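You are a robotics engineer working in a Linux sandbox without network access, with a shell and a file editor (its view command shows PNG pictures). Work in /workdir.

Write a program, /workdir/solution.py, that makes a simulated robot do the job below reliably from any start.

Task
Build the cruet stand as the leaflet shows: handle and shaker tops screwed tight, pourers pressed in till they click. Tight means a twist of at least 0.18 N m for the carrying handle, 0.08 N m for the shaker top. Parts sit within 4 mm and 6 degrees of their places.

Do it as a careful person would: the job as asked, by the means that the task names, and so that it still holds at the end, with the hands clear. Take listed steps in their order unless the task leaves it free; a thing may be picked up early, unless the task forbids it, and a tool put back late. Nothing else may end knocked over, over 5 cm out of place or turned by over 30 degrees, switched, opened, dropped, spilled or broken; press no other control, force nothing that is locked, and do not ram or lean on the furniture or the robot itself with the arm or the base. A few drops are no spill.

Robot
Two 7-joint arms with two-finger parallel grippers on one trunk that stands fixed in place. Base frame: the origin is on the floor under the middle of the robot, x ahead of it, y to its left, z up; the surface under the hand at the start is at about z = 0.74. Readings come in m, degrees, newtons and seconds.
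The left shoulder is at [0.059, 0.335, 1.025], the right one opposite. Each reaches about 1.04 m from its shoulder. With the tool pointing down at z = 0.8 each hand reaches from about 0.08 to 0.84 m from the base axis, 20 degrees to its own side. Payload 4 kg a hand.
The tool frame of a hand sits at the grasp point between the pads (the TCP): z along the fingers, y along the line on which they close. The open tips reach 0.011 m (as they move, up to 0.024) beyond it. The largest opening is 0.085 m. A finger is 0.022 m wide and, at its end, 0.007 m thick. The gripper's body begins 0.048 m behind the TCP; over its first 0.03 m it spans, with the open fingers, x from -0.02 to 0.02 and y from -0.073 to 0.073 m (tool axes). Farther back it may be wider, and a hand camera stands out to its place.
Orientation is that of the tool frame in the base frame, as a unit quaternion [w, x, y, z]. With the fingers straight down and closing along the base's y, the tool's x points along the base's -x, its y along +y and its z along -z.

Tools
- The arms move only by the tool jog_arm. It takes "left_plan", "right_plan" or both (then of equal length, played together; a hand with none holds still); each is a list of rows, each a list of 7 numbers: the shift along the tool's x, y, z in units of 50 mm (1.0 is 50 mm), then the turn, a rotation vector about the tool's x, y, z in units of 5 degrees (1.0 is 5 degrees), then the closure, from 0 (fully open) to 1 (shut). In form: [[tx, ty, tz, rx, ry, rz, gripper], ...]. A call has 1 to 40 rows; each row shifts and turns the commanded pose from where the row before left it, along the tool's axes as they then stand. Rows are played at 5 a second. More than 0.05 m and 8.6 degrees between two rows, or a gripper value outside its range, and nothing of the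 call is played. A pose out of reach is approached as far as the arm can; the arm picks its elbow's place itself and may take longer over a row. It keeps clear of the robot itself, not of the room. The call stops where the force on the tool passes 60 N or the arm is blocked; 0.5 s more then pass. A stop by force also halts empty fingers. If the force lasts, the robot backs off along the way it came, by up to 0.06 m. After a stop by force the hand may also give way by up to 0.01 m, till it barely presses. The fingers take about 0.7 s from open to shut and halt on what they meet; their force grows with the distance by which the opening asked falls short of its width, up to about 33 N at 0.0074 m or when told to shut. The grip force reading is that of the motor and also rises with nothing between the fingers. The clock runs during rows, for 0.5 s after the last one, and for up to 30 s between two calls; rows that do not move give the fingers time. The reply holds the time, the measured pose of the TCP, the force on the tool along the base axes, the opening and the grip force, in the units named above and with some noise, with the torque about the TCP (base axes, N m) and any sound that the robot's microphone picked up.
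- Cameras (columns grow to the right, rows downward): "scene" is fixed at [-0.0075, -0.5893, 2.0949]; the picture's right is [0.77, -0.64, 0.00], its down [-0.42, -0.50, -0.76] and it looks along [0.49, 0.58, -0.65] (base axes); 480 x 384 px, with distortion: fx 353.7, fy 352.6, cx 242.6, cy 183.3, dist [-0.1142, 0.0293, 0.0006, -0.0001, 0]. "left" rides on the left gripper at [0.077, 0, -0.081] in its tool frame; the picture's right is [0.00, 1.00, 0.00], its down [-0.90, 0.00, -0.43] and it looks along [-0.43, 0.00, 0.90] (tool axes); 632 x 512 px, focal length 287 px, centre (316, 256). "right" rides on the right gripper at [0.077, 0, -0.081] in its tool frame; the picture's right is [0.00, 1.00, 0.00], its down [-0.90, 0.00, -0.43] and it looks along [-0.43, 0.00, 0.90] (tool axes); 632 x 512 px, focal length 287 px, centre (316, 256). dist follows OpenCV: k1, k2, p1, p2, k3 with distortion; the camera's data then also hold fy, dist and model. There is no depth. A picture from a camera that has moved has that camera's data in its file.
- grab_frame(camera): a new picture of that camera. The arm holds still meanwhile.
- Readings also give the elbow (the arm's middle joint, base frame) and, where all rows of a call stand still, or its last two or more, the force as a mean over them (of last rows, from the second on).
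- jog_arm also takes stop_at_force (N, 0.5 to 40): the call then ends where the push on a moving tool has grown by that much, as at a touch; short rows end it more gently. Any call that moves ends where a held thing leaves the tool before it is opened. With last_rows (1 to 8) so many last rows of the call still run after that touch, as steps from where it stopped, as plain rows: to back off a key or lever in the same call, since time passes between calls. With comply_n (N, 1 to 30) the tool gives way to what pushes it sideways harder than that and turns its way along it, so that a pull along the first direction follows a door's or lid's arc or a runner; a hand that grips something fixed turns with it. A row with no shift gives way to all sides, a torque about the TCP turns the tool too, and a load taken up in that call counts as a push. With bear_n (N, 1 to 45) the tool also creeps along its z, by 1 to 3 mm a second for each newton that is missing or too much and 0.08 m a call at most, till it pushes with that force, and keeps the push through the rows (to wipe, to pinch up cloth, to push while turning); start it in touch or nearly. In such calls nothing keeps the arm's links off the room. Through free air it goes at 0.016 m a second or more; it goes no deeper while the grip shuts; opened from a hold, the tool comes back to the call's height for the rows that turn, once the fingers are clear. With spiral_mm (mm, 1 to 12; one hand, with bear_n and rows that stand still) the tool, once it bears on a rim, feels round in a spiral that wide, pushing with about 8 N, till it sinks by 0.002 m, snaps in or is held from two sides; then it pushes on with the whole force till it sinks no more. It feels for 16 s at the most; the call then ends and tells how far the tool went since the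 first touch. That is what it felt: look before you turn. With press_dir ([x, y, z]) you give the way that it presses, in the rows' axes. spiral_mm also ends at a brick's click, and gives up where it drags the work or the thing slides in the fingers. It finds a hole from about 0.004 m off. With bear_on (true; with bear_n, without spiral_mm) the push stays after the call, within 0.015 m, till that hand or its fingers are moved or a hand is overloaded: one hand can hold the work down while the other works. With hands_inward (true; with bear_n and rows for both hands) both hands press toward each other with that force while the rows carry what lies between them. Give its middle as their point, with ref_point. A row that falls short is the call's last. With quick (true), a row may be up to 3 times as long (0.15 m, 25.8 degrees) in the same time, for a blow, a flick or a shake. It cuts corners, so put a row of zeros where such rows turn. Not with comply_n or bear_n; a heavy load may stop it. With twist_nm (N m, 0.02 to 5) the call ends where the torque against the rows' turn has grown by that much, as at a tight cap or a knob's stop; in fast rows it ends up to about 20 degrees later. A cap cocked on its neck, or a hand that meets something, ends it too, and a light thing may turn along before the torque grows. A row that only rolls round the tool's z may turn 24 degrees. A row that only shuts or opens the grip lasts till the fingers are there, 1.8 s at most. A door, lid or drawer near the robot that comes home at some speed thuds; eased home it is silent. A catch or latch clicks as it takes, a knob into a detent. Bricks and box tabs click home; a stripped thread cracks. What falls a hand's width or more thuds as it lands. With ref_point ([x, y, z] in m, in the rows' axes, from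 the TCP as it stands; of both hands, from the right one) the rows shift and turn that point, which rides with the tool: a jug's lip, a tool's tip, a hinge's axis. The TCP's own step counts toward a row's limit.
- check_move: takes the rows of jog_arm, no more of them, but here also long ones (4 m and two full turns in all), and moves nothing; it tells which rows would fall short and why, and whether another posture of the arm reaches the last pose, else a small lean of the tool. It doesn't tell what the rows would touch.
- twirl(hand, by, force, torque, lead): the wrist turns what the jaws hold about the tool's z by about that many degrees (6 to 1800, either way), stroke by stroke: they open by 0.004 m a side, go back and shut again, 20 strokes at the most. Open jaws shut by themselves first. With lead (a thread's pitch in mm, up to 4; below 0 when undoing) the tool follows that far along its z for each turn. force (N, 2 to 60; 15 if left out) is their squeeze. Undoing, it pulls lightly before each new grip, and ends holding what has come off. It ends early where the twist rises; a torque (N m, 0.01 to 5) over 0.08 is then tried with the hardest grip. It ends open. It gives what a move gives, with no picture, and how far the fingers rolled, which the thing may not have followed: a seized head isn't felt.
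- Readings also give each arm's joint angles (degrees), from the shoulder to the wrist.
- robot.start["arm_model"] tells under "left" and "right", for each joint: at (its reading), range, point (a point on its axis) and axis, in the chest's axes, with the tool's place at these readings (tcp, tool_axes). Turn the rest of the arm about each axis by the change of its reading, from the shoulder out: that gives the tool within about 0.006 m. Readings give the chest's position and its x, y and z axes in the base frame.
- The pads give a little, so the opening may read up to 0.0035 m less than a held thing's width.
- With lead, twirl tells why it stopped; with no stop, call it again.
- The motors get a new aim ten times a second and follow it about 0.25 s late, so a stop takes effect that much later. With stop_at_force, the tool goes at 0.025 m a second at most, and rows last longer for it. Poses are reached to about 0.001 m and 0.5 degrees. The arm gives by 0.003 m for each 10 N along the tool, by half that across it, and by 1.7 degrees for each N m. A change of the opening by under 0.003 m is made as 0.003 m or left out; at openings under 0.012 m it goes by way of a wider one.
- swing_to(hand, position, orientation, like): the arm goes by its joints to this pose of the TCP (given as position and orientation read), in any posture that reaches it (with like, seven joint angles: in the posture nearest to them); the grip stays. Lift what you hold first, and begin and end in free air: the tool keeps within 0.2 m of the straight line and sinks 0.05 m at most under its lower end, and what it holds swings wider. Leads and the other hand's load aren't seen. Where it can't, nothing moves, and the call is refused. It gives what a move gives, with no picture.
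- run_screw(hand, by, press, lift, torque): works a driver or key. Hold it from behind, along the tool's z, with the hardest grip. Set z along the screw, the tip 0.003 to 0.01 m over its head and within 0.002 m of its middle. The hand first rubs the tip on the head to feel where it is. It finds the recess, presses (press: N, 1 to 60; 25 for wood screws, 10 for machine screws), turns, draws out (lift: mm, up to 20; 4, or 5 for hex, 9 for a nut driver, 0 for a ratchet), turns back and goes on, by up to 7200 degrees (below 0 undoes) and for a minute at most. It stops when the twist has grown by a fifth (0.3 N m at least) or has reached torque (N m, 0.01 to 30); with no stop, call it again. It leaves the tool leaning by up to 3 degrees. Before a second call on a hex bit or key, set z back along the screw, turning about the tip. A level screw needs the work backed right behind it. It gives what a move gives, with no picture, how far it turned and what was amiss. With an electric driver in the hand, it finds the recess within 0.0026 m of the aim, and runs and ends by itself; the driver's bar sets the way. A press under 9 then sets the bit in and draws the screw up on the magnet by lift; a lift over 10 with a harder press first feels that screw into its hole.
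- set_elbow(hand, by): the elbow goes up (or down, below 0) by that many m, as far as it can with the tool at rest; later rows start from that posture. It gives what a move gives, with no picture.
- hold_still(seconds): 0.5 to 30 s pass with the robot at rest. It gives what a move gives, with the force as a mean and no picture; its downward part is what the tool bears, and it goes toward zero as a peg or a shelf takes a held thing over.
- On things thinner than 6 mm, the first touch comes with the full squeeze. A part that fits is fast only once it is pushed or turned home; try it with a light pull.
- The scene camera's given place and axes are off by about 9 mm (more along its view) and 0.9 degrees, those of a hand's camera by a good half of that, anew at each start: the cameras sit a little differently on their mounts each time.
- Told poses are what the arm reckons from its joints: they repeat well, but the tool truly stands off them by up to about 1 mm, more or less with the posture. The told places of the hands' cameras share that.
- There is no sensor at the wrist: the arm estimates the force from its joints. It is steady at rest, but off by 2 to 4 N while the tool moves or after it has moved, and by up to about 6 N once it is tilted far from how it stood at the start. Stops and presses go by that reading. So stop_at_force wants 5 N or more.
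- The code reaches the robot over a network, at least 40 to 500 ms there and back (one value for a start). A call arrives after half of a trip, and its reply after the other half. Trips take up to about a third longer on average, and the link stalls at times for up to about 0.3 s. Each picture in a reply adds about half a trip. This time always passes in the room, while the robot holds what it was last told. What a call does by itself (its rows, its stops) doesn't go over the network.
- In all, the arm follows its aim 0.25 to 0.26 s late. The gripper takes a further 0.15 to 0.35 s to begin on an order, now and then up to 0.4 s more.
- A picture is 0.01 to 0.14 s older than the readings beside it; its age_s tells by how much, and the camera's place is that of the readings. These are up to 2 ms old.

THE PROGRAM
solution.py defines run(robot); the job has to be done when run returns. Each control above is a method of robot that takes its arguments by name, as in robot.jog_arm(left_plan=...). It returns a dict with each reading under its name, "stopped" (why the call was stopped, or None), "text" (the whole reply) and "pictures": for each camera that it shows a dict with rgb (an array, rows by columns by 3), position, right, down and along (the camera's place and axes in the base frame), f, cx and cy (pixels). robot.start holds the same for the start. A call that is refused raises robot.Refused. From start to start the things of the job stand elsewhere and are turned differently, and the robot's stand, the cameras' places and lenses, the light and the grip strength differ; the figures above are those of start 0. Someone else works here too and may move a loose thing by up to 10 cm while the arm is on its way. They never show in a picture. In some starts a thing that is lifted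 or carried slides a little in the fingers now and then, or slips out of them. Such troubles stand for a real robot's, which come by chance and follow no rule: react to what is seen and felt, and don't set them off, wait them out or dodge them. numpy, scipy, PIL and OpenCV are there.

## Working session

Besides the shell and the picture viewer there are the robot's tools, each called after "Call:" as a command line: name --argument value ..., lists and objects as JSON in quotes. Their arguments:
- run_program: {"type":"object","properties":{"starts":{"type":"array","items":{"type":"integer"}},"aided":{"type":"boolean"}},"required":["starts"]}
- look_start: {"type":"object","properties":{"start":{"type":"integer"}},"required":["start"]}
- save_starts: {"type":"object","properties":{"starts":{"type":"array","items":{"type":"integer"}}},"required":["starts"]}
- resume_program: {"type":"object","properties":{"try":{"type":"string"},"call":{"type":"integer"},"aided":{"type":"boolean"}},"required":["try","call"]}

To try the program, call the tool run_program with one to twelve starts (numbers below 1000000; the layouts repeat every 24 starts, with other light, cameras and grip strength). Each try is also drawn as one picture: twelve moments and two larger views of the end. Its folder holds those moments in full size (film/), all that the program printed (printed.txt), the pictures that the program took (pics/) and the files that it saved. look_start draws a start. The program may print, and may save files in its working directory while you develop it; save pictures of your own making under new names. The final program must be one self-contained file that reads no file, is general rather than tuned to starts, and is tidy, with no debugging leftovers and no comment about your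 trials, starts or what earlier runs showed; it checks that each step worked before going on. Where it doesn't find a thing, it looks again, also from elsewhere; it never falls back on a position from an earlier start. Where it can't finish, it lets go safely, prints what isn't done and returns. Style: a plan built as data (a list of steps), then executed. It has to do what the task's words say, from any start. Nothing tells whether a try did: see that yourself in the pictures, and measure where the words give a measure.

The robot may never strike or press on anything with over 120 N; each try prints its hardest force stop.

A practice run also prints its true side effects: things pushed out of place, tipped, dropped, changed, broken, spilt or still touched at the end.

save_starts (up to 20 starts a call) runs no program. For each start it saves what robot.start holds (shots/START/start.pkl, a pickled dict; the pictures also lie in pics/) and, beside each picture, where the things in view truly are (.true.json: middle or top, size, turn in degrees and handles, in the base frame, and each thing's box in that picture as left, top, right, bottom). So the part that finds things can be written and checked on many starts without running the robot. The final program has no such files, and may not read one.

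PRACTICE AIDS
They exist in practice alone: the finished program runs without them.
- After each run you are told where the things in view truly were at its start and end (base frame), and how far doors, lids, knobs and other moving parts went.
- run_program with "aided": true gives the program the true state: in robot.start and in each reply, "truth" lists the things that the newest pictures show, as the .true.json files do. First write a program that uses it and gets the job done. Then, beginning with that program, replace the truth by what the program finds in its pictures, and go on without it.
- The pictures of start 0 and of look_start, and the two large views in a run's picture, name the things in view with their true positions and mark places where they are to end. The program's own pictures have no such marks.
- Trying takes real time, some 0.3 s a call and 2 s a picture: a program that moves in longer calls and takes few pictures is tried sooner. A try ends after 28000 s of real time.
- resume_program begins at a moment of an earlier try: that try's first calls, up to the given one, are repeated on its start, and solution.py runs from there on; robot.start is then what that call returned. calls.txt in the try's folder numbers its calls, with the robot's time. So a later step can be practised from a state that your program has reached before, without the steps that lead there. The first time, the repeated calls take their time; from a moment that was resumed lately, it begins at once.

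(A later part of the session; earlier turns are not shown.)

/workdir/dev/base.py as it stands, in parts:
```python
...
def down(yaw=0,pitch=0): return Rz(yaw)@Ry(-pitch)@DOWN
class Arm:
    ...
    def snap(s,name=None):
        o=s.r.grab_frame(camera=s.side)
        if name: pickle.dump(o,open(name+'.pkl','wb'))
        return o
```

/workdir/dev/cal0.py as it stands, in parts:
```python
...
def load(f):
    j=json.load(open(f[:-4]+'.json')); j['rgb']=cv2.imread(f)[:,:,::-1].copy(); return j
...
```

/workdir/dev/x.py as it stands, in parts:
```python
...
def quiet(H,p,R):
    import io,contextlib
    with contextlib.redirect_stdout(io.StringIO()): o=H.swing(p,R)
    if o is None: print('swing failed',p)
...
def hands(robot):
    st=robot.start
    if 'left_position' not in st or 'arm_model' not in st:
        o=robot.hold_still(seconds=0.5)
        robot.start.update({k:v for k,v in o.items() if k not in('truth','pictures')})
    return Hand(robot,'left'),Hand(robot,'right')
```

View /workdir/v/b.png

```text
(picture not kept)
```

```bash
cd /workdir; cat > dev/t8.py <<'EOF'
import time
VIEWS=[(0.45,0.28,1.03,5,0),(0.66,0.30,1.02,5,8),(0.60,0.08,1.02,10,5),(0.62,0.16,1.0,90,0),(0.66,0.38,1.0,90,0),(0.48,0.12,1.0,180,0),(0.58,0.06,1.0,270,0),(0.64,0.28,1.0,270,0)]
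def run(robot):
    L,R=hands(robot); D=[]
    truth0=list(robot.start['truth'])
    quiet(R,[.35,-.45,1.05],down(-60))
    for H,s in((L,1),(R,-1)):
        for x,y,z,yaw,pitch in VIEWS:
            quiet(H,[x,s*y,z],down(s*yaw,pitch)); o=H.snap()
            p=o['pictures'][H.side]; truth0+=o['truth']
            D.append(dict(side=H.side,pic={k:v for k,v in p.items() if k!='rgb'},read={k:v for k,v in H.last.items() if k.startswith(H.side)}))
        if s>0: quiet(H,[.35,.45,1.05],down(120))
    th={(t['name'],tuple(t['centre'])):t for t in truth0}
    pickle.dump(dict(views=D,truth=list(th.values())),open('survey.pkl','wb'))
EOF
cat dev/base.py dev/kin.py dev/x.py dev/t8.py > solution.py
python3 - <<'EOF'
import pickle,numpy as np
st=pickle.load(open('shots/5/start.pkl','rb'))
for s in('left','right'):
    m=st['arm_model'][s]; print(m['range']); print(np.round(m['point'],3).tolist()); print(np.round(m['axis'],2).tolist()); print(m['at'])
D=pickle.load(open('runs/014_start5/survey.pkl','rb'))
for t in D['truth']:
    if 'pourer' in t['name'] or 'red' in t['name'] or 'leaflet' in t['name'] or 'handle' in t['name']: print(t)
print([t['name'] for t in D['truth']])
EOF
```

```text
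[[-175.0, 175.0], [-126.0, 126.0], [-175.0, 175.0], [2.0, 145.0], [-175.0, 175.0], [-117.0, 117.0], [-175.0, 175.0]]
[[0.06, 0.33, -0.128], [0.062, 0.335, 0.0], [0.143, 0.312, 0.193], [0.218, 0.278, 0.386], [0.373, 0.14, 0.362], [0.454, 0.073, 0.349], [0.454, 0.073, 0.182]]
[[0.0, 0.0, -1.0], [0.35, 0.94, 0.0], [0.38, -0.14, 0.92], [0.62, 0.77, -0.14], [0.76, -0.64, -0.12], [0.64, 0.77, 0.0], [0.0, -0.0, -1.0]]
[20.24, 23.61, -20.13, 74.7, 8.0, 83.03, 140.25]
[[-175.0, 175.0], [-126.0, 126.0], [-175.0, 175.0], [2.0, 145.0], [-175.0, 175.0], [-117.0, 117.0], [-175.0, 175.0]]
[[0.06, -0.33, -0.128], [0.056, -0.334, 0.0], [0.153, -0.426, 0.163], [0.252, -0.509, 0.329], [0.429, -0.402, 0.307], [0.521, -0.349, 0.294], [0.521, -0.349, 0.127]]
[[0.0, 0.0, 1.0], [0.65, 0.76, 0.0], [-0.48, 0.41, -0.77], [-0.33, 0.73, 0.6], [-0.86, -0.49, 0.12], [-0.49, 0.87, -0.0], [-0.0, -0.0, 1.0]]
[-40.86, 39.3, -70.31, 83.46, 36.96, 82.82, 150.34]
{'name': 'carrying handle', 'centre': [0.725, 0.129, 0.772], 'size': [0.03, 0.03, 0.127], 'yaw': 134.0, 'tilt': 88, 'foot_top_z': [0.755, 0.789]}
{'name': 'pourer', 'centre': [0.64, 0.069, 0.75], 'size': [0.021, 0.021, 0.052], 'yaw': -65.0, 'tilt': 90, 'foot_top_z': [0.738, 0.763]}
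{'name': 'pourer', 'centre': [0.701, 0.071, 0.75], 'size': [0.021, 0.021, 0.052], 'yaw': 82.0, 'tilt': 90, 'foot_top_z': [0.738, 0.763]}
{'name': 'red drying board', 'centre': [0.65, 0.18, 0.756], 'size': [0.19, 0.24, 0.032], 'yaw': -90.0, 'tilt': 0, 'foot_top_z': [0.74, 0.772]}
{'name': 'cruet stand leaflet', 'centre': [0.903, -0.022, 0.873], 'size': [0.42, 0.193, 0.265], 'yaw': -91.0, 'tilt': 0, 'foot_top_z': [0.74, 1.005]}
['cruet stand', 'holed rail', 'green oil cruet', 'brown vinegar cruet', 'white salt shaker', 'black pepper shaker', 'blue toothpick pot', 'carrying handle', 'pourer', 'pourer', 'shaker top', 'shaker top', 'white cruet board', 'red drying board', 'blue saucer', 'glass holder', 'cruet stand leaflet', 'white serving board']
```

Call:
run_program --starts '[0,1,2,3,4,5,6,7,8,9,10,11]' --aided true

```text
start 0: the program ran to its end; ended at 71 s after 34 calls; force stops 0; side effects: none; picture: runs/015_start0/film.png
truly, at the start (base frame, m): cruet stand middle [0.636, 0.026, 0.774], turned 74.0 degrees; holed rail middle [0.643, 0.249, 0.774], turned -68.0 degrees; green oil cruet middle [0.781, -0.24, 0.806], turned -88.0 degrees; brown vinegar cruet middle [0.778, -0.15, 0.806], turned -88.0 degrees; white salt shaker middle [0.691, -0.278, 0.783], turned -126.0 degrees; black pepper shaker middle [0.691, -0.144, 0.783], turned 117.0 degrees; blue toothpick pot middle [0.701, -0.198, 0.783], turned -88.0 degrees; carrying handle middle [0.744, 0.239, 0.772], turned -144.0 degrees; pourer middle [0.723, 0.346, 0.772], turned -68.0 degrees; pourer middle [0.745, 0.29, 0.772], turned -68.0 degrees; shaker top middle [0.629, -0.186, 0.758], turned -118.0 degrees; shaker top middle [0.605, -0.125, 0.758], turned 74.0 degrees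; red drying board middle [0.694, 0.27, 0.756], turned -68.0 degrees; white cruet board middle [0.701, -0.198, 0.745], turned -88.0 degrees; blue saucer middle [0.62, -0.55, 0.758], turned -90.0 degrees
truly, at the end (base frame, m): cruet stand middle [0.636, 0.026, 0.774], turned 74.0 degrees; holed rail middle [0.643, 0.249, 0.774], turned -68.0 degrees; green oil cruet middle [0.781, -0.24, 0.806], turned -88.0 degrees; brown vinegar cruet middle [0.778, -0.15, 0.806], turned -88.0 degrees; white salt shaker middle [0.691, -0.278, 0.783], turned -126.0 degrees; black pepper shaker middle [0.691, -0.144, 0.783], turned 117.0 degrees; blue toothpick pot middle [0.701, -0.198, 0.783], turned -88.0 degrees; carrying handle middle [0.744, 0.239, 0.772], turned -144.0 degrees; pourer middle [0.723, 0.346, 0.772], turned -68.0 degrees; pourer middle [0.745, 0.29, 0.772], turned -68.0 degrees; shaker top middle [0.629, -0.186, 0.758], turned -118.0 degrees; shaker top middle [0.605, -0.125, 0.758], turned 74.0 degrees; white cruet board middle [0.701, -0.198, 0.745], turned -88.0 degrees; blue saucer middle [0.62, -0.55, 0.758], turned -90.0 degrees; glass holder middle [0.74, -0.547, 0.775], turned -90.0 degrees; white serving board middle [0.715, -0.55, 0.745], turned -90.0 degrees

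start 1: the program ran to its end; ended at 83 s after 34 calls; force stops 0; side effects: none; picture: runs/015_start1/film.png
truly, at the start (base frame, m): cruet stand middle [0.599, -0.122, 0.774], turned -8.0 degrees; holed rail middle [0.545, 0.13, 0.774], turned -90.0 degrees; green oil cruet middle [0.68, -0.53, 0.763], turned 176.0 degrees; brown vinegar cruet middle [0.703, -0.264, 0.806], turned 105.0 degrees; white salt shaker middle [0.422, -0.287, 0.756], turned 89.0 degrees; black pepper shaker middle [0.533, -0.377, 0.783], turned 68.0 degrees; blue toothpick pot middle [0.602, -0.411, 0.783], turned -108.0 degrees; carrying handle middle [0.677, 0.085, 0.772], turned 127.0 degrees; pourer middle [0.655, 0.19, 0.772], turned -90.0 degrees; pourer middle [0.548, 0.021, 0.75], turned 109.0 degrees; shaker top middle [0.587, -0.294, 0.758], turned 88.0 degrees; shaker top middle [0.658, -0.392, 0.758], turned -128.0 degrees; red drying board middle [0.6, 0.13, 0.756], turned -90.0 degrees; white cruet board middle [0.6, -0.35, 0.745], turned -90.0 degrees; cruet stand leaflet middle [0.853, -0.074, 0.873], turned -92.0 degrees; blue saucer middle [0.52, -0.7, 0.758], turned -90.0 degrees
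truly, at the end (base frame, m): cruet stand middle [0.599, -0.122, 0.774], turned -8.0 degrees; holed rail middle [0.545, 0.13, 0.774], turned -90.0 degrees; green oil cruet middle [0.68, -0.53, 0.763], turned 176.0 degrees; brown vinegar cruet middle [0.703, -0.264, 0.806], turned 105.0 degrees; white salt shaker middle [0.422, -0.287, 0.756], turned 89.0 degrees; black pepper shaker middle [0.533, -0.377, 0.783], turned 68.0 degrees; blue toothpick pot middle [0.602, -0.411, 0.783], turned -108.0 degrees; carrying handle middle [0.677, 0.085, 0.772], turned 127.0 degrees; pourer middle [0.655, 0.19, 0.772], turned -90.0 degrees; pourer middle [0.548, 0.021, 0.75], turned 109.0 degrees; shaker top middle [0.587, -0.294, 0.758], turned 88.0 degrees; shaker top middle [0.658, -0.392, 0.758], turned -128.0 degrees; white cruet board middle [0.6, -0.35, 0.745], turned -90.0 degrees; cruet stand leaflet middle [0.853, -0.074, 0.873], turned -92.0 degrees
truly, parts that move: cake box right lid wing turns from 90 (shut) to 0 (open) degrees: 0 at the start, 0 to 0 on the way, 0 at the end; cake box lid turns from 90 (shut) to 0 (open) degrees: 0 at the start, 0 to 0 on the way, 0 at the end

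start 2: the program ran to its end; ended at 70 s after 34 calls; force stops 0; side effects: none; picture: runs/015_start2/film.png
truly, at the start (base frame, m): cruet stand middle [0.64, -0.01, 0.774], turned -178.0 degrees; holed rail middle [0.606, 0.208, 0.774], turned -77.0 degrees; green oil cruet middle [0.728, -0.329, 0.806], turned 141.0 degrees; brown vinegar cruet middle [0.735, -0.204, 0.806], turned -88.0 degrees; white salt shaker middle [0.624, -0.337, 0.783], turned -125.0 degrees; black pepper shaker middle [0.639, -0.119, 0.756], turned 2.0 degrees; blue toothpick pot middle [0.658, -0.252, 0.783], turned -88.0 degrees; carrying handle middle [0.755, 0.171, 0.765], turned -172.0 degrees; pourer middle [0.699, 0.292, 0.772], turned -77.0 degrees; pourer middle [0.713, 0.233, 0.772], turned -77.0 degrees; shaker top middle [0.563, -0.185, 0.758], turned 142.0 degrees; shaker top middle [0.569, -0.267, 0.758], turned -81.0 degrees; white cruet board middle [0.658, -0.252, 0.745], turned -88.0 degrees; red drying board middle [0.659, 0.221, 0.756], turned -77.0 degrees
truly, at the end (base frame, m): cruet stand middle [0.64, -0.01, 0.774], turned -178.0 degrees; holed rail middle [0.606, 0.208, 0.774], turned -77.0 degrees; green oil cruet middle [0.728, -0.329, 0.806], turned 141.0 degrees; brown vinegar cruet middle [0.735, -0.204, 0.806], turned -88.0 degrees; white salt shaker middle [0.624, -0.337, 0.783], turned -125.0 degrees; black pepper shaker middle [0.639, -0.119, 0.756], turned 2.0 degrees; blue toothpick pot middle [0.658, -0.252, 0.783], turned -88.0 degrees; carrying handle middle [0.755, 0.171, 0.765], turned -172.0 degrees; pourer middle [0.699, 0.292, 0.772], turned -77.0 degrees; pourer middle [0.713, 0.233, 0.772], turned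 -77.0 degrees; shaker top middle [0.563, -0.185, 0.758], turned 142.0 degrees; shaker top middle [0.569, -0.267, 0.758], turned -81.0 degrees; white cruet board middle [0.658, -0.252, 0.745], turned -88.0 degrees; glass holder middle [0.69, -0.597, 0.775], turned -90.0 degrees; blue saucer middle [0.57, -0.6, 0.758], turned -90.0 degrees; white serving board middle [0.665, -0.6, 0.745], turned -90.0 degrees

start 3: the program ran to its end; ended at 86 s after 34 calls; force stops 0; side effects: none; picture: runs/015_start3/film.png
truly, at the start (base frame, m): cruet stand middle [0.638, 0.072, 0.774], turned 13.0 degrees; holed rail middle [0.594, 0.28, 0.774], turned -91.0 degrees; green oil cruet middle [0.474, -0.223, 0.762], turned -88.0 degrees; brown vinegar cruet middle [0.773, -0.118, 0.806], turned 174.0 degrees; white salt shaker middle [0.672, -0.342, 0.756], turned 7.0 degrees; black pepper shaker middle [0.584, -0.105, 0.783], turned 85.0 degrees; blue toothpick pot middle [0.724, -0.227, 0.783], turned -44.0 degrees; carrying handle middle [0.712, 0.24, 0.771], turned 130.0 degrees; pourer middle [0.705, 0.34, 0.772], turned -90.0 degrees; pourer middle [0.705, 0.28, 0.772], turned -90.0 degrees; shaker top middle [0.61, -0.176, 0.758], turned 60.0 degrees; shaker top middle [0.67, -0.105, 0.758], turned -26.0 degrees; white cruet board middle [0.666, -0.189, 0.745], turned -87.0 degrees; red drying board middle [0.65, 0.28, 0.756], turned -90.0 degrees; blue saucer middle [0.57, -0.55, 0.758], turned -90.0 degrees
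truly, at the end (base frame, m): cruet stand middle [0.638, 0.072, 0.774], turned 13.0 degrees; holed rail middle [0.594, 0.28, 0.774], turned -91.0 degrees; green oil cruet middle [0.474, -0.223, 0.762], turned -88.0 degrees; brown vinegar cruet middle [0.773, -0.118, 0.806], turned 174.0 degrees; white salt shaker middle [0.672, -0.342, 0.756], turned 7.0 degrees; black pepper shaker middle [0.584, -0.105, 0.783], turned 85.0 degrees; blue toothpick pot middle [0.724, -0.227, 0.783], turned -44.0 degrees; carrying handle middle [0.712, 0.24, 0.771], turned 130.0 degrees; pourer middle [0.705, 0.34, 0.772], turned -90.0 degrees; pourer middle [0.705, 0.28, 0.772], turned -90.0 degrees; shaker top middle [0.61, -0.176, 0.758], turned 60.0 degrees; shaker top middle [0.67, -0.105, 0.758], turned -26.0 degrees; white cruet board middle [0.666, -0.189, 0.745], turned -87.0 degrees; glass holder middle [0.69, -0.547, 0.775], turned -90.0 degrees; blue saucer middle [0.57, -0.55, 0.758], turned -90.0 degrees; white serving board middle [0.665, -0.55, 0.745], turned -90.0 degrees
truly, parts that move: cake box back wall turns from 90 (shut) to 0 (open) degrees: -0 at the start, -0 to -0 on the way, -0 at the end

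start 4: the program ran to its end; ended at 89 s after 34 calls; force stops 0; side effects: none; picture: runs/015_start4/film.png
truly, at the start (base frame, m): cruet stand middle [0.568, -0.117, 0.774], turned -34.0 degrees; holed rail middle [0.595, 0.13, 0.774], turned -90.0 degrees; green oil cruet middle [0.843, -0.469, 0.762], turned 89.0 degrees; brown vinegar cruet middle [0.748, -0.322, 0.806], turned -93.0 degrees; white salt shaker middle [0.633, -0.439, 0.783], turned -31.0 degrees; black pepper shaker middle [0.662, -0.214, 0.756], turned 153.0 degrees; blue toothpick pot middle [0.682, -0.326, 0.783], turned 75.0 degrees; carrying handle middle [0.705, 0.07, 0.821], turned -90.0 degrees; pourer middle [0.557, 0.017, 0.75], turned 67.0 degrees; pourer middle [0.684, 0.016, 0.75], turned -118.0 degrees; shaker top middle [0.6, -0.359, 0.758], turned -170.0 degrees; shaker top middle [0.703, -0.41, 0.758], turned -81.0 degrees; white cruet board middle [0.65, -0.35, 0.745], turned -90.0 degrees; red drying board middle [0.65, 0.13, 0.756], turned -90.0 degrees; blue saucer middle [0.57, -0.7, 0.758], turned -90.0 degrees; glass holder middle [0.69, -0.697, 0.775], turned -90.0 degrees
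truly, at the end (base frame, m): cruet stand middle [0.568, -0.117, 0.774], turned -34.0 degrees; holed rail middle [0.595, 0.13, 0.774], turned -90.0 degrees; green oil cruet middle [0.843, -0.469, 0.762], turned 89.0 degrees; brown vinegar cruet middle [0.748, -0.322, 0.806], turned -93.0 degrees; white salt shaker middle [0.633, -0.439, 0.783], turned -31.0 degrees; black pepper shaker middle [0.662, -0.214, 0.756], turned 153.0 degrees; blue toothpick pot middle [0.682, -0.326, 0.783], turned 75.0 degrees; carrying handle middle [0.705, 0.07, 0.821], turned -90.0 degrees; pourer middle [0.557, 0.017, 0.75], turned 67.0 degrees; pourer middle [0.684, 0.016, 0.75], turned -118.0 degrees; shaker top middle [0.6, -0.359, 0.758], turned -170.0 degrees; shaker top middle [0.703, -0.41, 0.758], turned -81.0 degrees; white cruet board middle [0.65, -0.35, 0.745], turned -90.0 degrees; cruet stand leaflet middle [0.906, -0.063, 0.873], turned -84.0 degrees

start 5: the program ran to its end; ended at 69 s after 34 calls; force stops 0; side effects: none; picture: runs/015_start5/film.png
truly, at the start (base frame, m): cruet stand middle [0.634, -0.054, 0.774], turned -86.0 degrees; holed rail middle [0.595, 0.18, 0.774], turned -90.0 degrees; green oil cruet middle [0.749, -0.336, 0.806], turned -66.0 degrees; brown vinegar cruet middle [0.673, -0.13, 0.779], turned 9.0 degrees; white salt shaker middle [0.65, -0.365, 0.783], turned -90.0 degrees; black pepper shaker middle [0.566, -0.317, 0.783], turned -116.0 degrees; blue toothpick pot middle [0.681, -0.291, 0.783], turned -156.0 degrees; carrying handle middle [0.725, 0.129, 0.772], turned 134.0 degrees; pourer middle [0.64, 0.069, 0.75], turned -65.0 degrees; pourer middle [0.701, 0.071, 0.75], turned 82.0 degrees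; shaker top middle [0.575, -0.26, 0.758], turned -90.0 degrees; shaker top middle [0.567, -0.205, 0.758], turned -136.0 degrees; white cruet board middle [0.65, -0.3, 0.745], turned -90.0 degrees; red drying board middle [0.65, 0.18, 0.756], turned -90.0 degrees; blue saucer middle [0.57, -0.65, 0.758], turned -90.0 degrees; glass holder middle [0.69, -0.647, 0.775], turned -90.0 degrees
truly, at the end (base frame, m): cruet stand middle [0.634, -0.054, 0.774], turned -86.0 degrees; holed rail middle [0.595, 0.18, 0.774], turned -90.0 degrees; green oil cruet middle [0.749, -0.336, 0.806], turned -66.0 degrees; brown vinegar cruet middle [0.673, -0.13, 0.779], turned 9.0 degrees; white salt shaker middle [0.65, -0.365, 0.783], turned -90.0 degrees; black pepper shaker middle [0.566, -0.317, 0.783], turned -116.0 degrees; blue toothpick pot middle [0.681, -0.291, 0.783], turned -156.0 degrees; carrying handle middle [0.725, 0.129, 0.772], turned 134.0 degrees; pourer middle [0.64, 0.069, 0.75], turned -65.0 degrees; pourer middle [0.701, 0.071, 0.75], turned 82.0 degrees; shaker top middle [0.575, -0.26, 0.758], turned -90.0 degrees; shaker top middle [0.567, -0.205, 0.758], turned -136.0 degrees; white cruet board middle [0.65, -0.3, 0.745], turned -90.0 degrees; cruet stand leaflet middle [0.903, -0.022, 0.873], turned -91.0 degrees; glass holder middle [0.69, -0.647, 0.775], turned -90.0 degrees; blue saucer middle [0.57, -0.65, 0.758], turned -90.0 degrees

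start 6: the program ran to its end; ended at 82 s after 34 calls; force stops 0; side effects: none; picture: runs/015_start6/film.png
truly, at the start (base frame, m): cruet stand middle [0.631, -0.071, 0.774], turned 73.0 degrees; holed rail middle [0.645, 0.18, 0.774], turned -90.0 degrees; green oil cruet middle [0.678, -0.473, 0.762], turned 1.0 degrees; brown vinegar cruet middle [0.793, -0.207, 0.806], turned 176.0 degrees; white salt shaker middle [0.598, -0.17, 0.765], turned -3.0 degrees; black pepper shaker middle [0.696, -0.256, 0.783], turned 164.0 degrees; blue toothpick pot middle [0.685, -0.353, 0.783], turned 142.0 degrees; carrying handle middle [0.754, 0.081, 0.764], turned -8.0 degrees; pourer middle [0.646, 0.065, 0.75], turned -120.0 degrees; pourer middle [0.755, 0.18, 0.772], turned -90.0 degrees; shaker top middle [0.753, -0.315, 0.758], turned 89.0 degrees; shaker top middle [0.625, -0.285, 0.758], turned -20.0 degrees; white cruet board middle [0.7, -0.3, 0.745], turned -90.0 degrees; red drying board middle [0.7, 0.18, 0.756], turned -90.0 degrees; blue saucer middle [0.62, -0.65, 0.758], turned -90.0 degrees; glass holder middle [0.74, -0.647, 0.775], turned -90.0 degrees
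truly, at the end (base frame, m): cruet stand middle [0.631, -0.071, 0.774], turned 73.0 degrees; holed rail middle [0.645, 0.18, 0.774], turned -90.0 degrees; green oil cruet middle [0.678, -0.473, 0.762], turned 1.0 degrees; brown vinegar cruet middle [0.793, -0.207, 0.806], turned 176.0 degrees; white salt shaker middle [0.598, -0.17, 0.765], turned -3.0 degrees; black pepper shaker middle [0.696, -0.256, 0.783], turned 164.0 degrees; blue toothpick pot middle [0.685, -0.353, 0.783], turned 142.0 degrees; carrying handle middle [0.754, 0.081, 0.764], turned -8.0 degrees; pourer middle [0.646, 0.065, 0.75], turned -120.0 degrees; pourer middle [0.755, 0.18, 0.772], turned -90.0 degrees; shaker top middle [0.753, -0.315, 0.758], turned 89.0 degrees; shaker top middle [0.625, -0.285, 0.758], turned -20.0 degrees; white cruet board middle [0.7, -0.3, 0.745], turned -90.0 degrees; glass holder middle [0.74, -0.647, 0.775], turned -90.0 degrees; cruet stand leaflet middle [0.969, -0.031, 0.873], turned -92.0 degrees; blue saucer middle [0.62, -0.65, 0.758], turned -90.0 degrees

start 7: the program ran to its end; ended at 84 s after 34 calls; force stops 0; side effects: none; picture: runs/015_start7/film.png
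truly, at the start (base frame, m): cruet stand middle [0.592, -0.093, 0.774], turned -142.0 degrees; holed rail middle [0.545, 0.13, 0.774], turned -90.0 degrees; green oil cruet middle [0.711, -0.41, 0.806], turned 128.0 degrees; brown vinegar cruet middle [0.689, -0.525, 0.763], turned 179.0 degrees; white salt shaker middle [0.694, -0.201, 0.756], turned 176.0 degrees; black pepper shaker middle [0.6, -0.285, 0.783], turned -90.0 degrees; blue toothpick pot middle [0.636, -0.373, 0.783], turned -42.0 degrees; carrying handle middle [0.655, 0.07, 0.821], turned -90.0 degrees; pourer middle [0.655, 0.19, 0.772], turned -90.0 degrees; pourer middle [0.655, 0.13, 0.772], turned -90.0 degrees; shaker top middle [0.537, -0.279, 0.758], turned -180.0 degrees; shaker top middle [0.566, -0.357, 0.758], turned 117.0 degrees; white cruet board middle [0.6, -0.35, 0.745], turned -90.0 degrees; red drying board middle [0.6, 0.13, 0.756], turned -90.0 degrees; blue saucer middle [0.52, -0.7, 0.758], turned -90.0 degrees
truly, at the end (base frame, m): cruet stand middle [0.592, -0.093, 0.774], turned -142.0 degrees; holed rail middle [0.545, 0.13, 0.774], turned -90.0 degrees; green oil cruet middle [0.711, -0.41, 0.806], turned 128.0 degrees; brown vinegar cruet middle [0.689, -0.525, 0.763], turned 179.0 degrees; white salt shaker middle [0.694, -0.201, 0.756], turned 176.0 degrees; black pepper shaker middle [0.6, -0.285, 0.783], turned -90.0 degrees; blue toothpick pot middle [0.636, -0.373, 0.783], turned -42.0 degrees; carrying handle middle [0.655, 0.07, 0.821], turned -90.0 degrees; pourer middle [0.655, 0.19, 0.772], turned -90.0 degrees; pourer middle [0.655, 0.13, 0.772], turned -90.0 degrees; shaker top middle [0.537, -0.279, 0.758], turned -180.0 degrees; shaker top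 middle [0.566, -0.357, 0.758], turned 117.0 degrees; white cruet board middle [0.6, -0.35, 0.745], turned -90.0 degrees; cruet stand leaflet middle [0.873, -0.033, 0.873], turned -91.0 degrees

start 8: the program ran to its end; ended at 81 s after 34 calls; force stops 0; side effects: none; picture: runs/015_start8/film.png
truly, at the start (base frame, m): cruet stand middle [0.644, -0.015, 0.774], turned -5.0 degrees; holed rail middle [0.561, 0.232, 0.774], turned -88.0 degrees; green oil cruet middle [0.678, -0.295, 0.806], turned -90.0 degrees; brown vinegar cruet middle [0.678, -0.205, 0.806], turned -90.0 degrees; white salt shaker middle [0.71, -0.399, 0.756], turned 0.0 degrees; black pepper shaker middle [0.529, -0.213, 0.783], turned -53.0 degrees; blue toothpick pot middle [0.605, -0.2, 0.783], turned -56.0 degrees; carrying handle middle [0.662, 0.11, 0.753], turned 85.0 degrees; pourer middle [0.682, 0.084, 0.75], turned -36.0 degrees; pourer middle [0.671, 0.237, 0.772], turned -88.0 degrees; shaker top middle [0.541, -0.154, 0.758], turned -1.0 degrees; shaker top middle [0.546, -0.288, 0.758], turned 128.0 degrees; red drying board middle [0.616, 0.235, 0.756], turned -88.0 degrees; white cruet board middle [0.6, -0.25, 0.745], turned -90.0 degrees; cruet stand leaflet middle [0.869, 0.097, 0.873], turned -89.0 degrees
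truly, at the end (base frame, m): cruet stand middle [0.644, -0.015, 0.774], turned -5.0 degrees; holed rail middle [0.561, 0.232, 0.774], turned -88.0 degrees; green oil cruet middle [0.678, -0.295, 0.806], turned -90.0 degrees; brown vinegar cruet middle [0.678, -0.205, 0.806], turned -90.0 degrees; white salt shaker middle [0.71, -0.399, 0.756], turned 0.0 degrees; black pepper shaker middle [0.529, -0.213, 0.783], turned -53.0 degrees; blue toothpick pot middle [0.605, -0.2, 0.783], turned -56.0 degrees; carrying handle middle [0.662, 0.11, 0.753], turned 85.0 degrees; pourer middle [0.682, 0.084, 0.75], turned -36.0 degrees; pourer middle [0.671, 0.237, 0.772], turned -88.0 degrees; shaker top middle [0.541, -0.154, 0.758], turned -1.0 degrees; shaker top middle [0.546, -0.288, 0.758], turned 128.0 degrees; white cruet board middle [0.6, -0.25, 0.745], turned -90.0 degrees; glass holder middle [0.64, -0.597, 0.775], turned -90.0 degrees; tall coffee glass middle [0.735, -0.62, 0.806], turned -90.0 degrees; white serving board middle [0.615, -0.6, 0.745], turned -90.0 degrees

start 9: the program ran to its end; ended at 83 s after 34 calls; force stops 0; side effects: none; picture: runs/015_start9/film.png
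truly, at the start (base frame, m): cruet stand middle [0.601, -0.067, 0.774], turned 45.0 degrees; holed rail middle [0.595, 0.18, 0.774], turned -90.0 degrees; green oil cruet middle [0.747, -0.341, 0.806], turned 72.0 degrees; brown vinegar cruet middle [0.753, -0.253, 0.806], turned 72.0 degrees; white salt shaker middle [0.618, -0.439, 0.756], turned 179.0 degrees; black pepper shaker middle [0.669, -0.202, 0.783], turned 12.0 degrees; blue toothpick pot middle [0.565, -0.333, 0.783], turned -75.0 degrees; carrying handle middle [0.71, 0.185, 0.772], turned -112.0 degrees; pourer middle [0.705, 0.24, 0.772], turned -90.0 degrees; pourer middle [0.582, 0.075, 0.75], turned 81.0 degrees; shaker top middle [0.658, -0.35, 0.758], turned 97.0 degrees; shaker top middle [0.602, -0.241, 0.758], turned -107.0 degrees; white cruet board middle [0.65, -0.3, 0.745], turned -90.0 degrees; red drying board middle [0.65, 0.18, 0.756], turned -90.0 degrees; blue saucer middle [0.57, -0.65, 0.758], turned -90.0 degrees; glass holder middle [0.69, -0.647, 0.775], turned -90.0 degrees
truly, at the end (base frame, m): cruet stand middle [0.601, -0.067, 0.774], turned 45.0 degrees; holed rail middle [0.595, 0.18, 0.774], turned -90.0 degrees; green oil cruet middle [0.747, -0.341, 0.806], turned 72.0 degrees; brown vinegar cruet middle [0.753, -0.253, 0.806], turned 72.0 degrees; white salt shaker middle [0.618, -0.439, 0.756], turned 179.0 degrees; black pepper shaker middle [0.669, -0.202, 0.783], turned 12.0 degrees; blue toothpick pot middle [0.565, -0.333, 0.783], turned -75.0 degrees; carrying handle middle [0.71, 0.185, 0.772], turned -112.0 degrees; pourer middle [0.705, 0.24, 0.772], turned -90.0 degrees; pourer middle [0.582, 0.075, 0.75], turned 81.0 degrees; shaker top middle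 [0.658, -0.35, 0.758], turned 97.0 degrees; shaker top middle [0.602, -0.241, 0.758], turned -107.0 degrees; white cruet board middle [0.65, -0.3, 0.745], turned -90.0 degrees; glass holder middle [0.69, -0.647, 0.775], turned -90.0 degrees; blue saucer middle [0.57, -0.65, 0.758], turned -90.0 degrees; white serving board middle [0.665, -0.65, 0.745], turned -90.0 degrees

start 10: the program ran to its end; ended at 74 s after 34 calls; force stops 0; side effects: none; picture: runs/015_start10/film.png
truly, at the start (base frame, m): cruet stand middle [0.639, -0.02, 0.774], turned -79.0 degrees; holed rail middle [0.57, 0.215, 0.774], turned -87.0 degrees; green oil cruet middle [0.795, -0.319, 0.762], turned 90.0 degrees; brown vinegar cruet middle [0.717, -0.236, 0.806], turned -146.0 degrees; white salt shaker middle [0.5, -0.221, 0.783], turned -127.0 degrees; black pepper shaker middle [0.703, -0.118, 0.762], turned 2.0 degrees; blue toothpick pot middle [0.592, -0.184, 0.783], turned -85.0 degrees; carrying handle middle [0.686, 0.125, 0.764], turned -155.0 degrees; pourer middle [0.677, 0.28, 0.772], turned -87.0 degrees; pourer middle [0.68, 0.22, 0.772], turned -87.0 degrees; shaker top middle [0.598, -0.231, 0.758], turned -111.0 degrees; shaker top middle [0.525, -0.29, 0.758], turned -90.0 degrees; white cruet board middle [0.6, -0.25, 0.745], turned -90.0 degrees; red drying board middle [0.625, 0.217, 0.756], turned -87.0 degrees; glass holder middle [0.64, -0.597, 0.775], turned -90.0 degrees; blue saucer middle [0.52, -0.6, 0.758], turned -90.0 degrees
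truly, at the end (base frame, m): cruet stand middle [0.639, -0.02, 0.774], turned -79.0 degrees; holed rail middle [0.57, 0.215, 0.774], turned -87.0 degrees; green oil cruet middle [0.795, -0.319, 0.762], turned 90.0 degrees; brown vinegar cruet middle [0.717, -0.236, 0.806], turned -146.0 degrees; white salt shaker middle [0.5, -0.221, 0.783], turned -127.0 degrees; black pepper shaker middle [0.703, -0.118, 0.762], turned 2.0 degrees; blue toothpick pot middle [0.592, -0.184, 0.783], turned -85.0 degrees; carrying handle middle [0.686, 0.125, 0.764], turned -155.0 degrees; pourer middle [0.677, 0.28, 0.772], turned -87.0 degrees; pourer middle [0.68, 0.22, 0.772], turned -87.0 degrees; shaker top middle [0.598, -0.231, 0.758], turned -111.0 degrees; shaker top middle [0.525, -0.29, 0.758], turned -90.0 degrees; white cruet board middle [0.6, -0.25, 0.745], turned -90.0 degrees; glass holder middle [0.64, -0.597, 0.775], turned -90.0 degrees; tall coffee glass middle [0.735, -0.62, 0.806], turned -90.0 degrees; white serving board middle [0.615, -0.6, 0.745], turned -90.0 degrees

start 11: the program ran to its end; ended at 68 s after 34 calls; force stops 0; side effects: none; picture: runs/015_start11/film.png
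truly, at the start (base frame, m): cruet stand middle [0.651, -0.009, 0.774], turned 163.0 degrees; holed rail middle [0.589, 0.234, 0.774], turned -89.0 degrees; green oil cruet middle [0.69, -0.429, 0.762], turned -5.0 degrees; brown vinegar cruet middle [0.788, -0.074, 0.763], turned -2.0 degrees; white salt shaker middle [0.744, -0.218, 0.783], turned -112.0 degrees; black pepper shaker middle [0.686, -0.178, 0.783], turned -165.0 degrees; blue toothpick pot middle [0.667, -0.232, 0.783], turned -8.0 degrees; carrying handle middle [0.721, 0.174, 0.772], turned 24.0 degrees; pourer middle [0.698, 0.296, 0.772], turned -89.0 degrees; pourer middle [0.576, 0.111, 0.75], turned -110.0 degrees; shaker top middle [0.612, -0.21, 0.758], turned 32.0 degrees; shaker top middle [0.575, -0.29, 0.758], turned -90.0 degrees; white cruet board middle [0.65, -0.25, 0.745], turned -90.0 degrees; blue saucer middle [0.57, -0.6, 0.758], turned -90.0 degrees; glass holder middle [0.69, -0.597, 0.775], turned -90.0 degrees; red drying board middle [0.644, 0.235, 0.756], turned -89.0 degrees
truly, at the end (base frame, m): cruet stand middle [0.651, -0.009, 0.774], turned 163.0 degrees; holed rail middle [0.589, 0.234, 0.774], turned -89.0 degrees; green oil cruet middle [0.69, -0.429, 0.762], turned -5.0 degrees; brown vinegar cruet middle [0.788, -0.074, 0.763], turned -2.0 degrees; white salt shaker middle [0.744, -0.218, 0.783], turned -112.0 degrees; black pepper shaker middle [0.686, -0.178, 0.783], turned -165.0 degrees; blue toothpick pot middle [0.667, -0.232, 0.783], turned -8.0 degrees; carrying handle middle [0.721, 0.174, 0.772], turned 24.0 degrees; pourer middle [0.698, 0.296, 0.772], turned -89.0 degrees; pourer middle [0.576, 0.111, 0.75], turned -110.0 degrees; shaker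 top middle [0.612, -0.21, 0.758], turned 32.0 degrees; shaker top middle [0.575, -0.29, 0.758], turned -90.0 degrees; white cruet board middle [0.65, -0.25, 0.745], turned -90.0 degrees; glass holder middle [0.69, -0.597, 0.775], turned -90.0 degrees; blue saucer middle [0.57, -0.6, 0.758], turned -90.0 degrees; white serving board middle [0.665, -0.6, 0.745], turned -90.0 degrees
```

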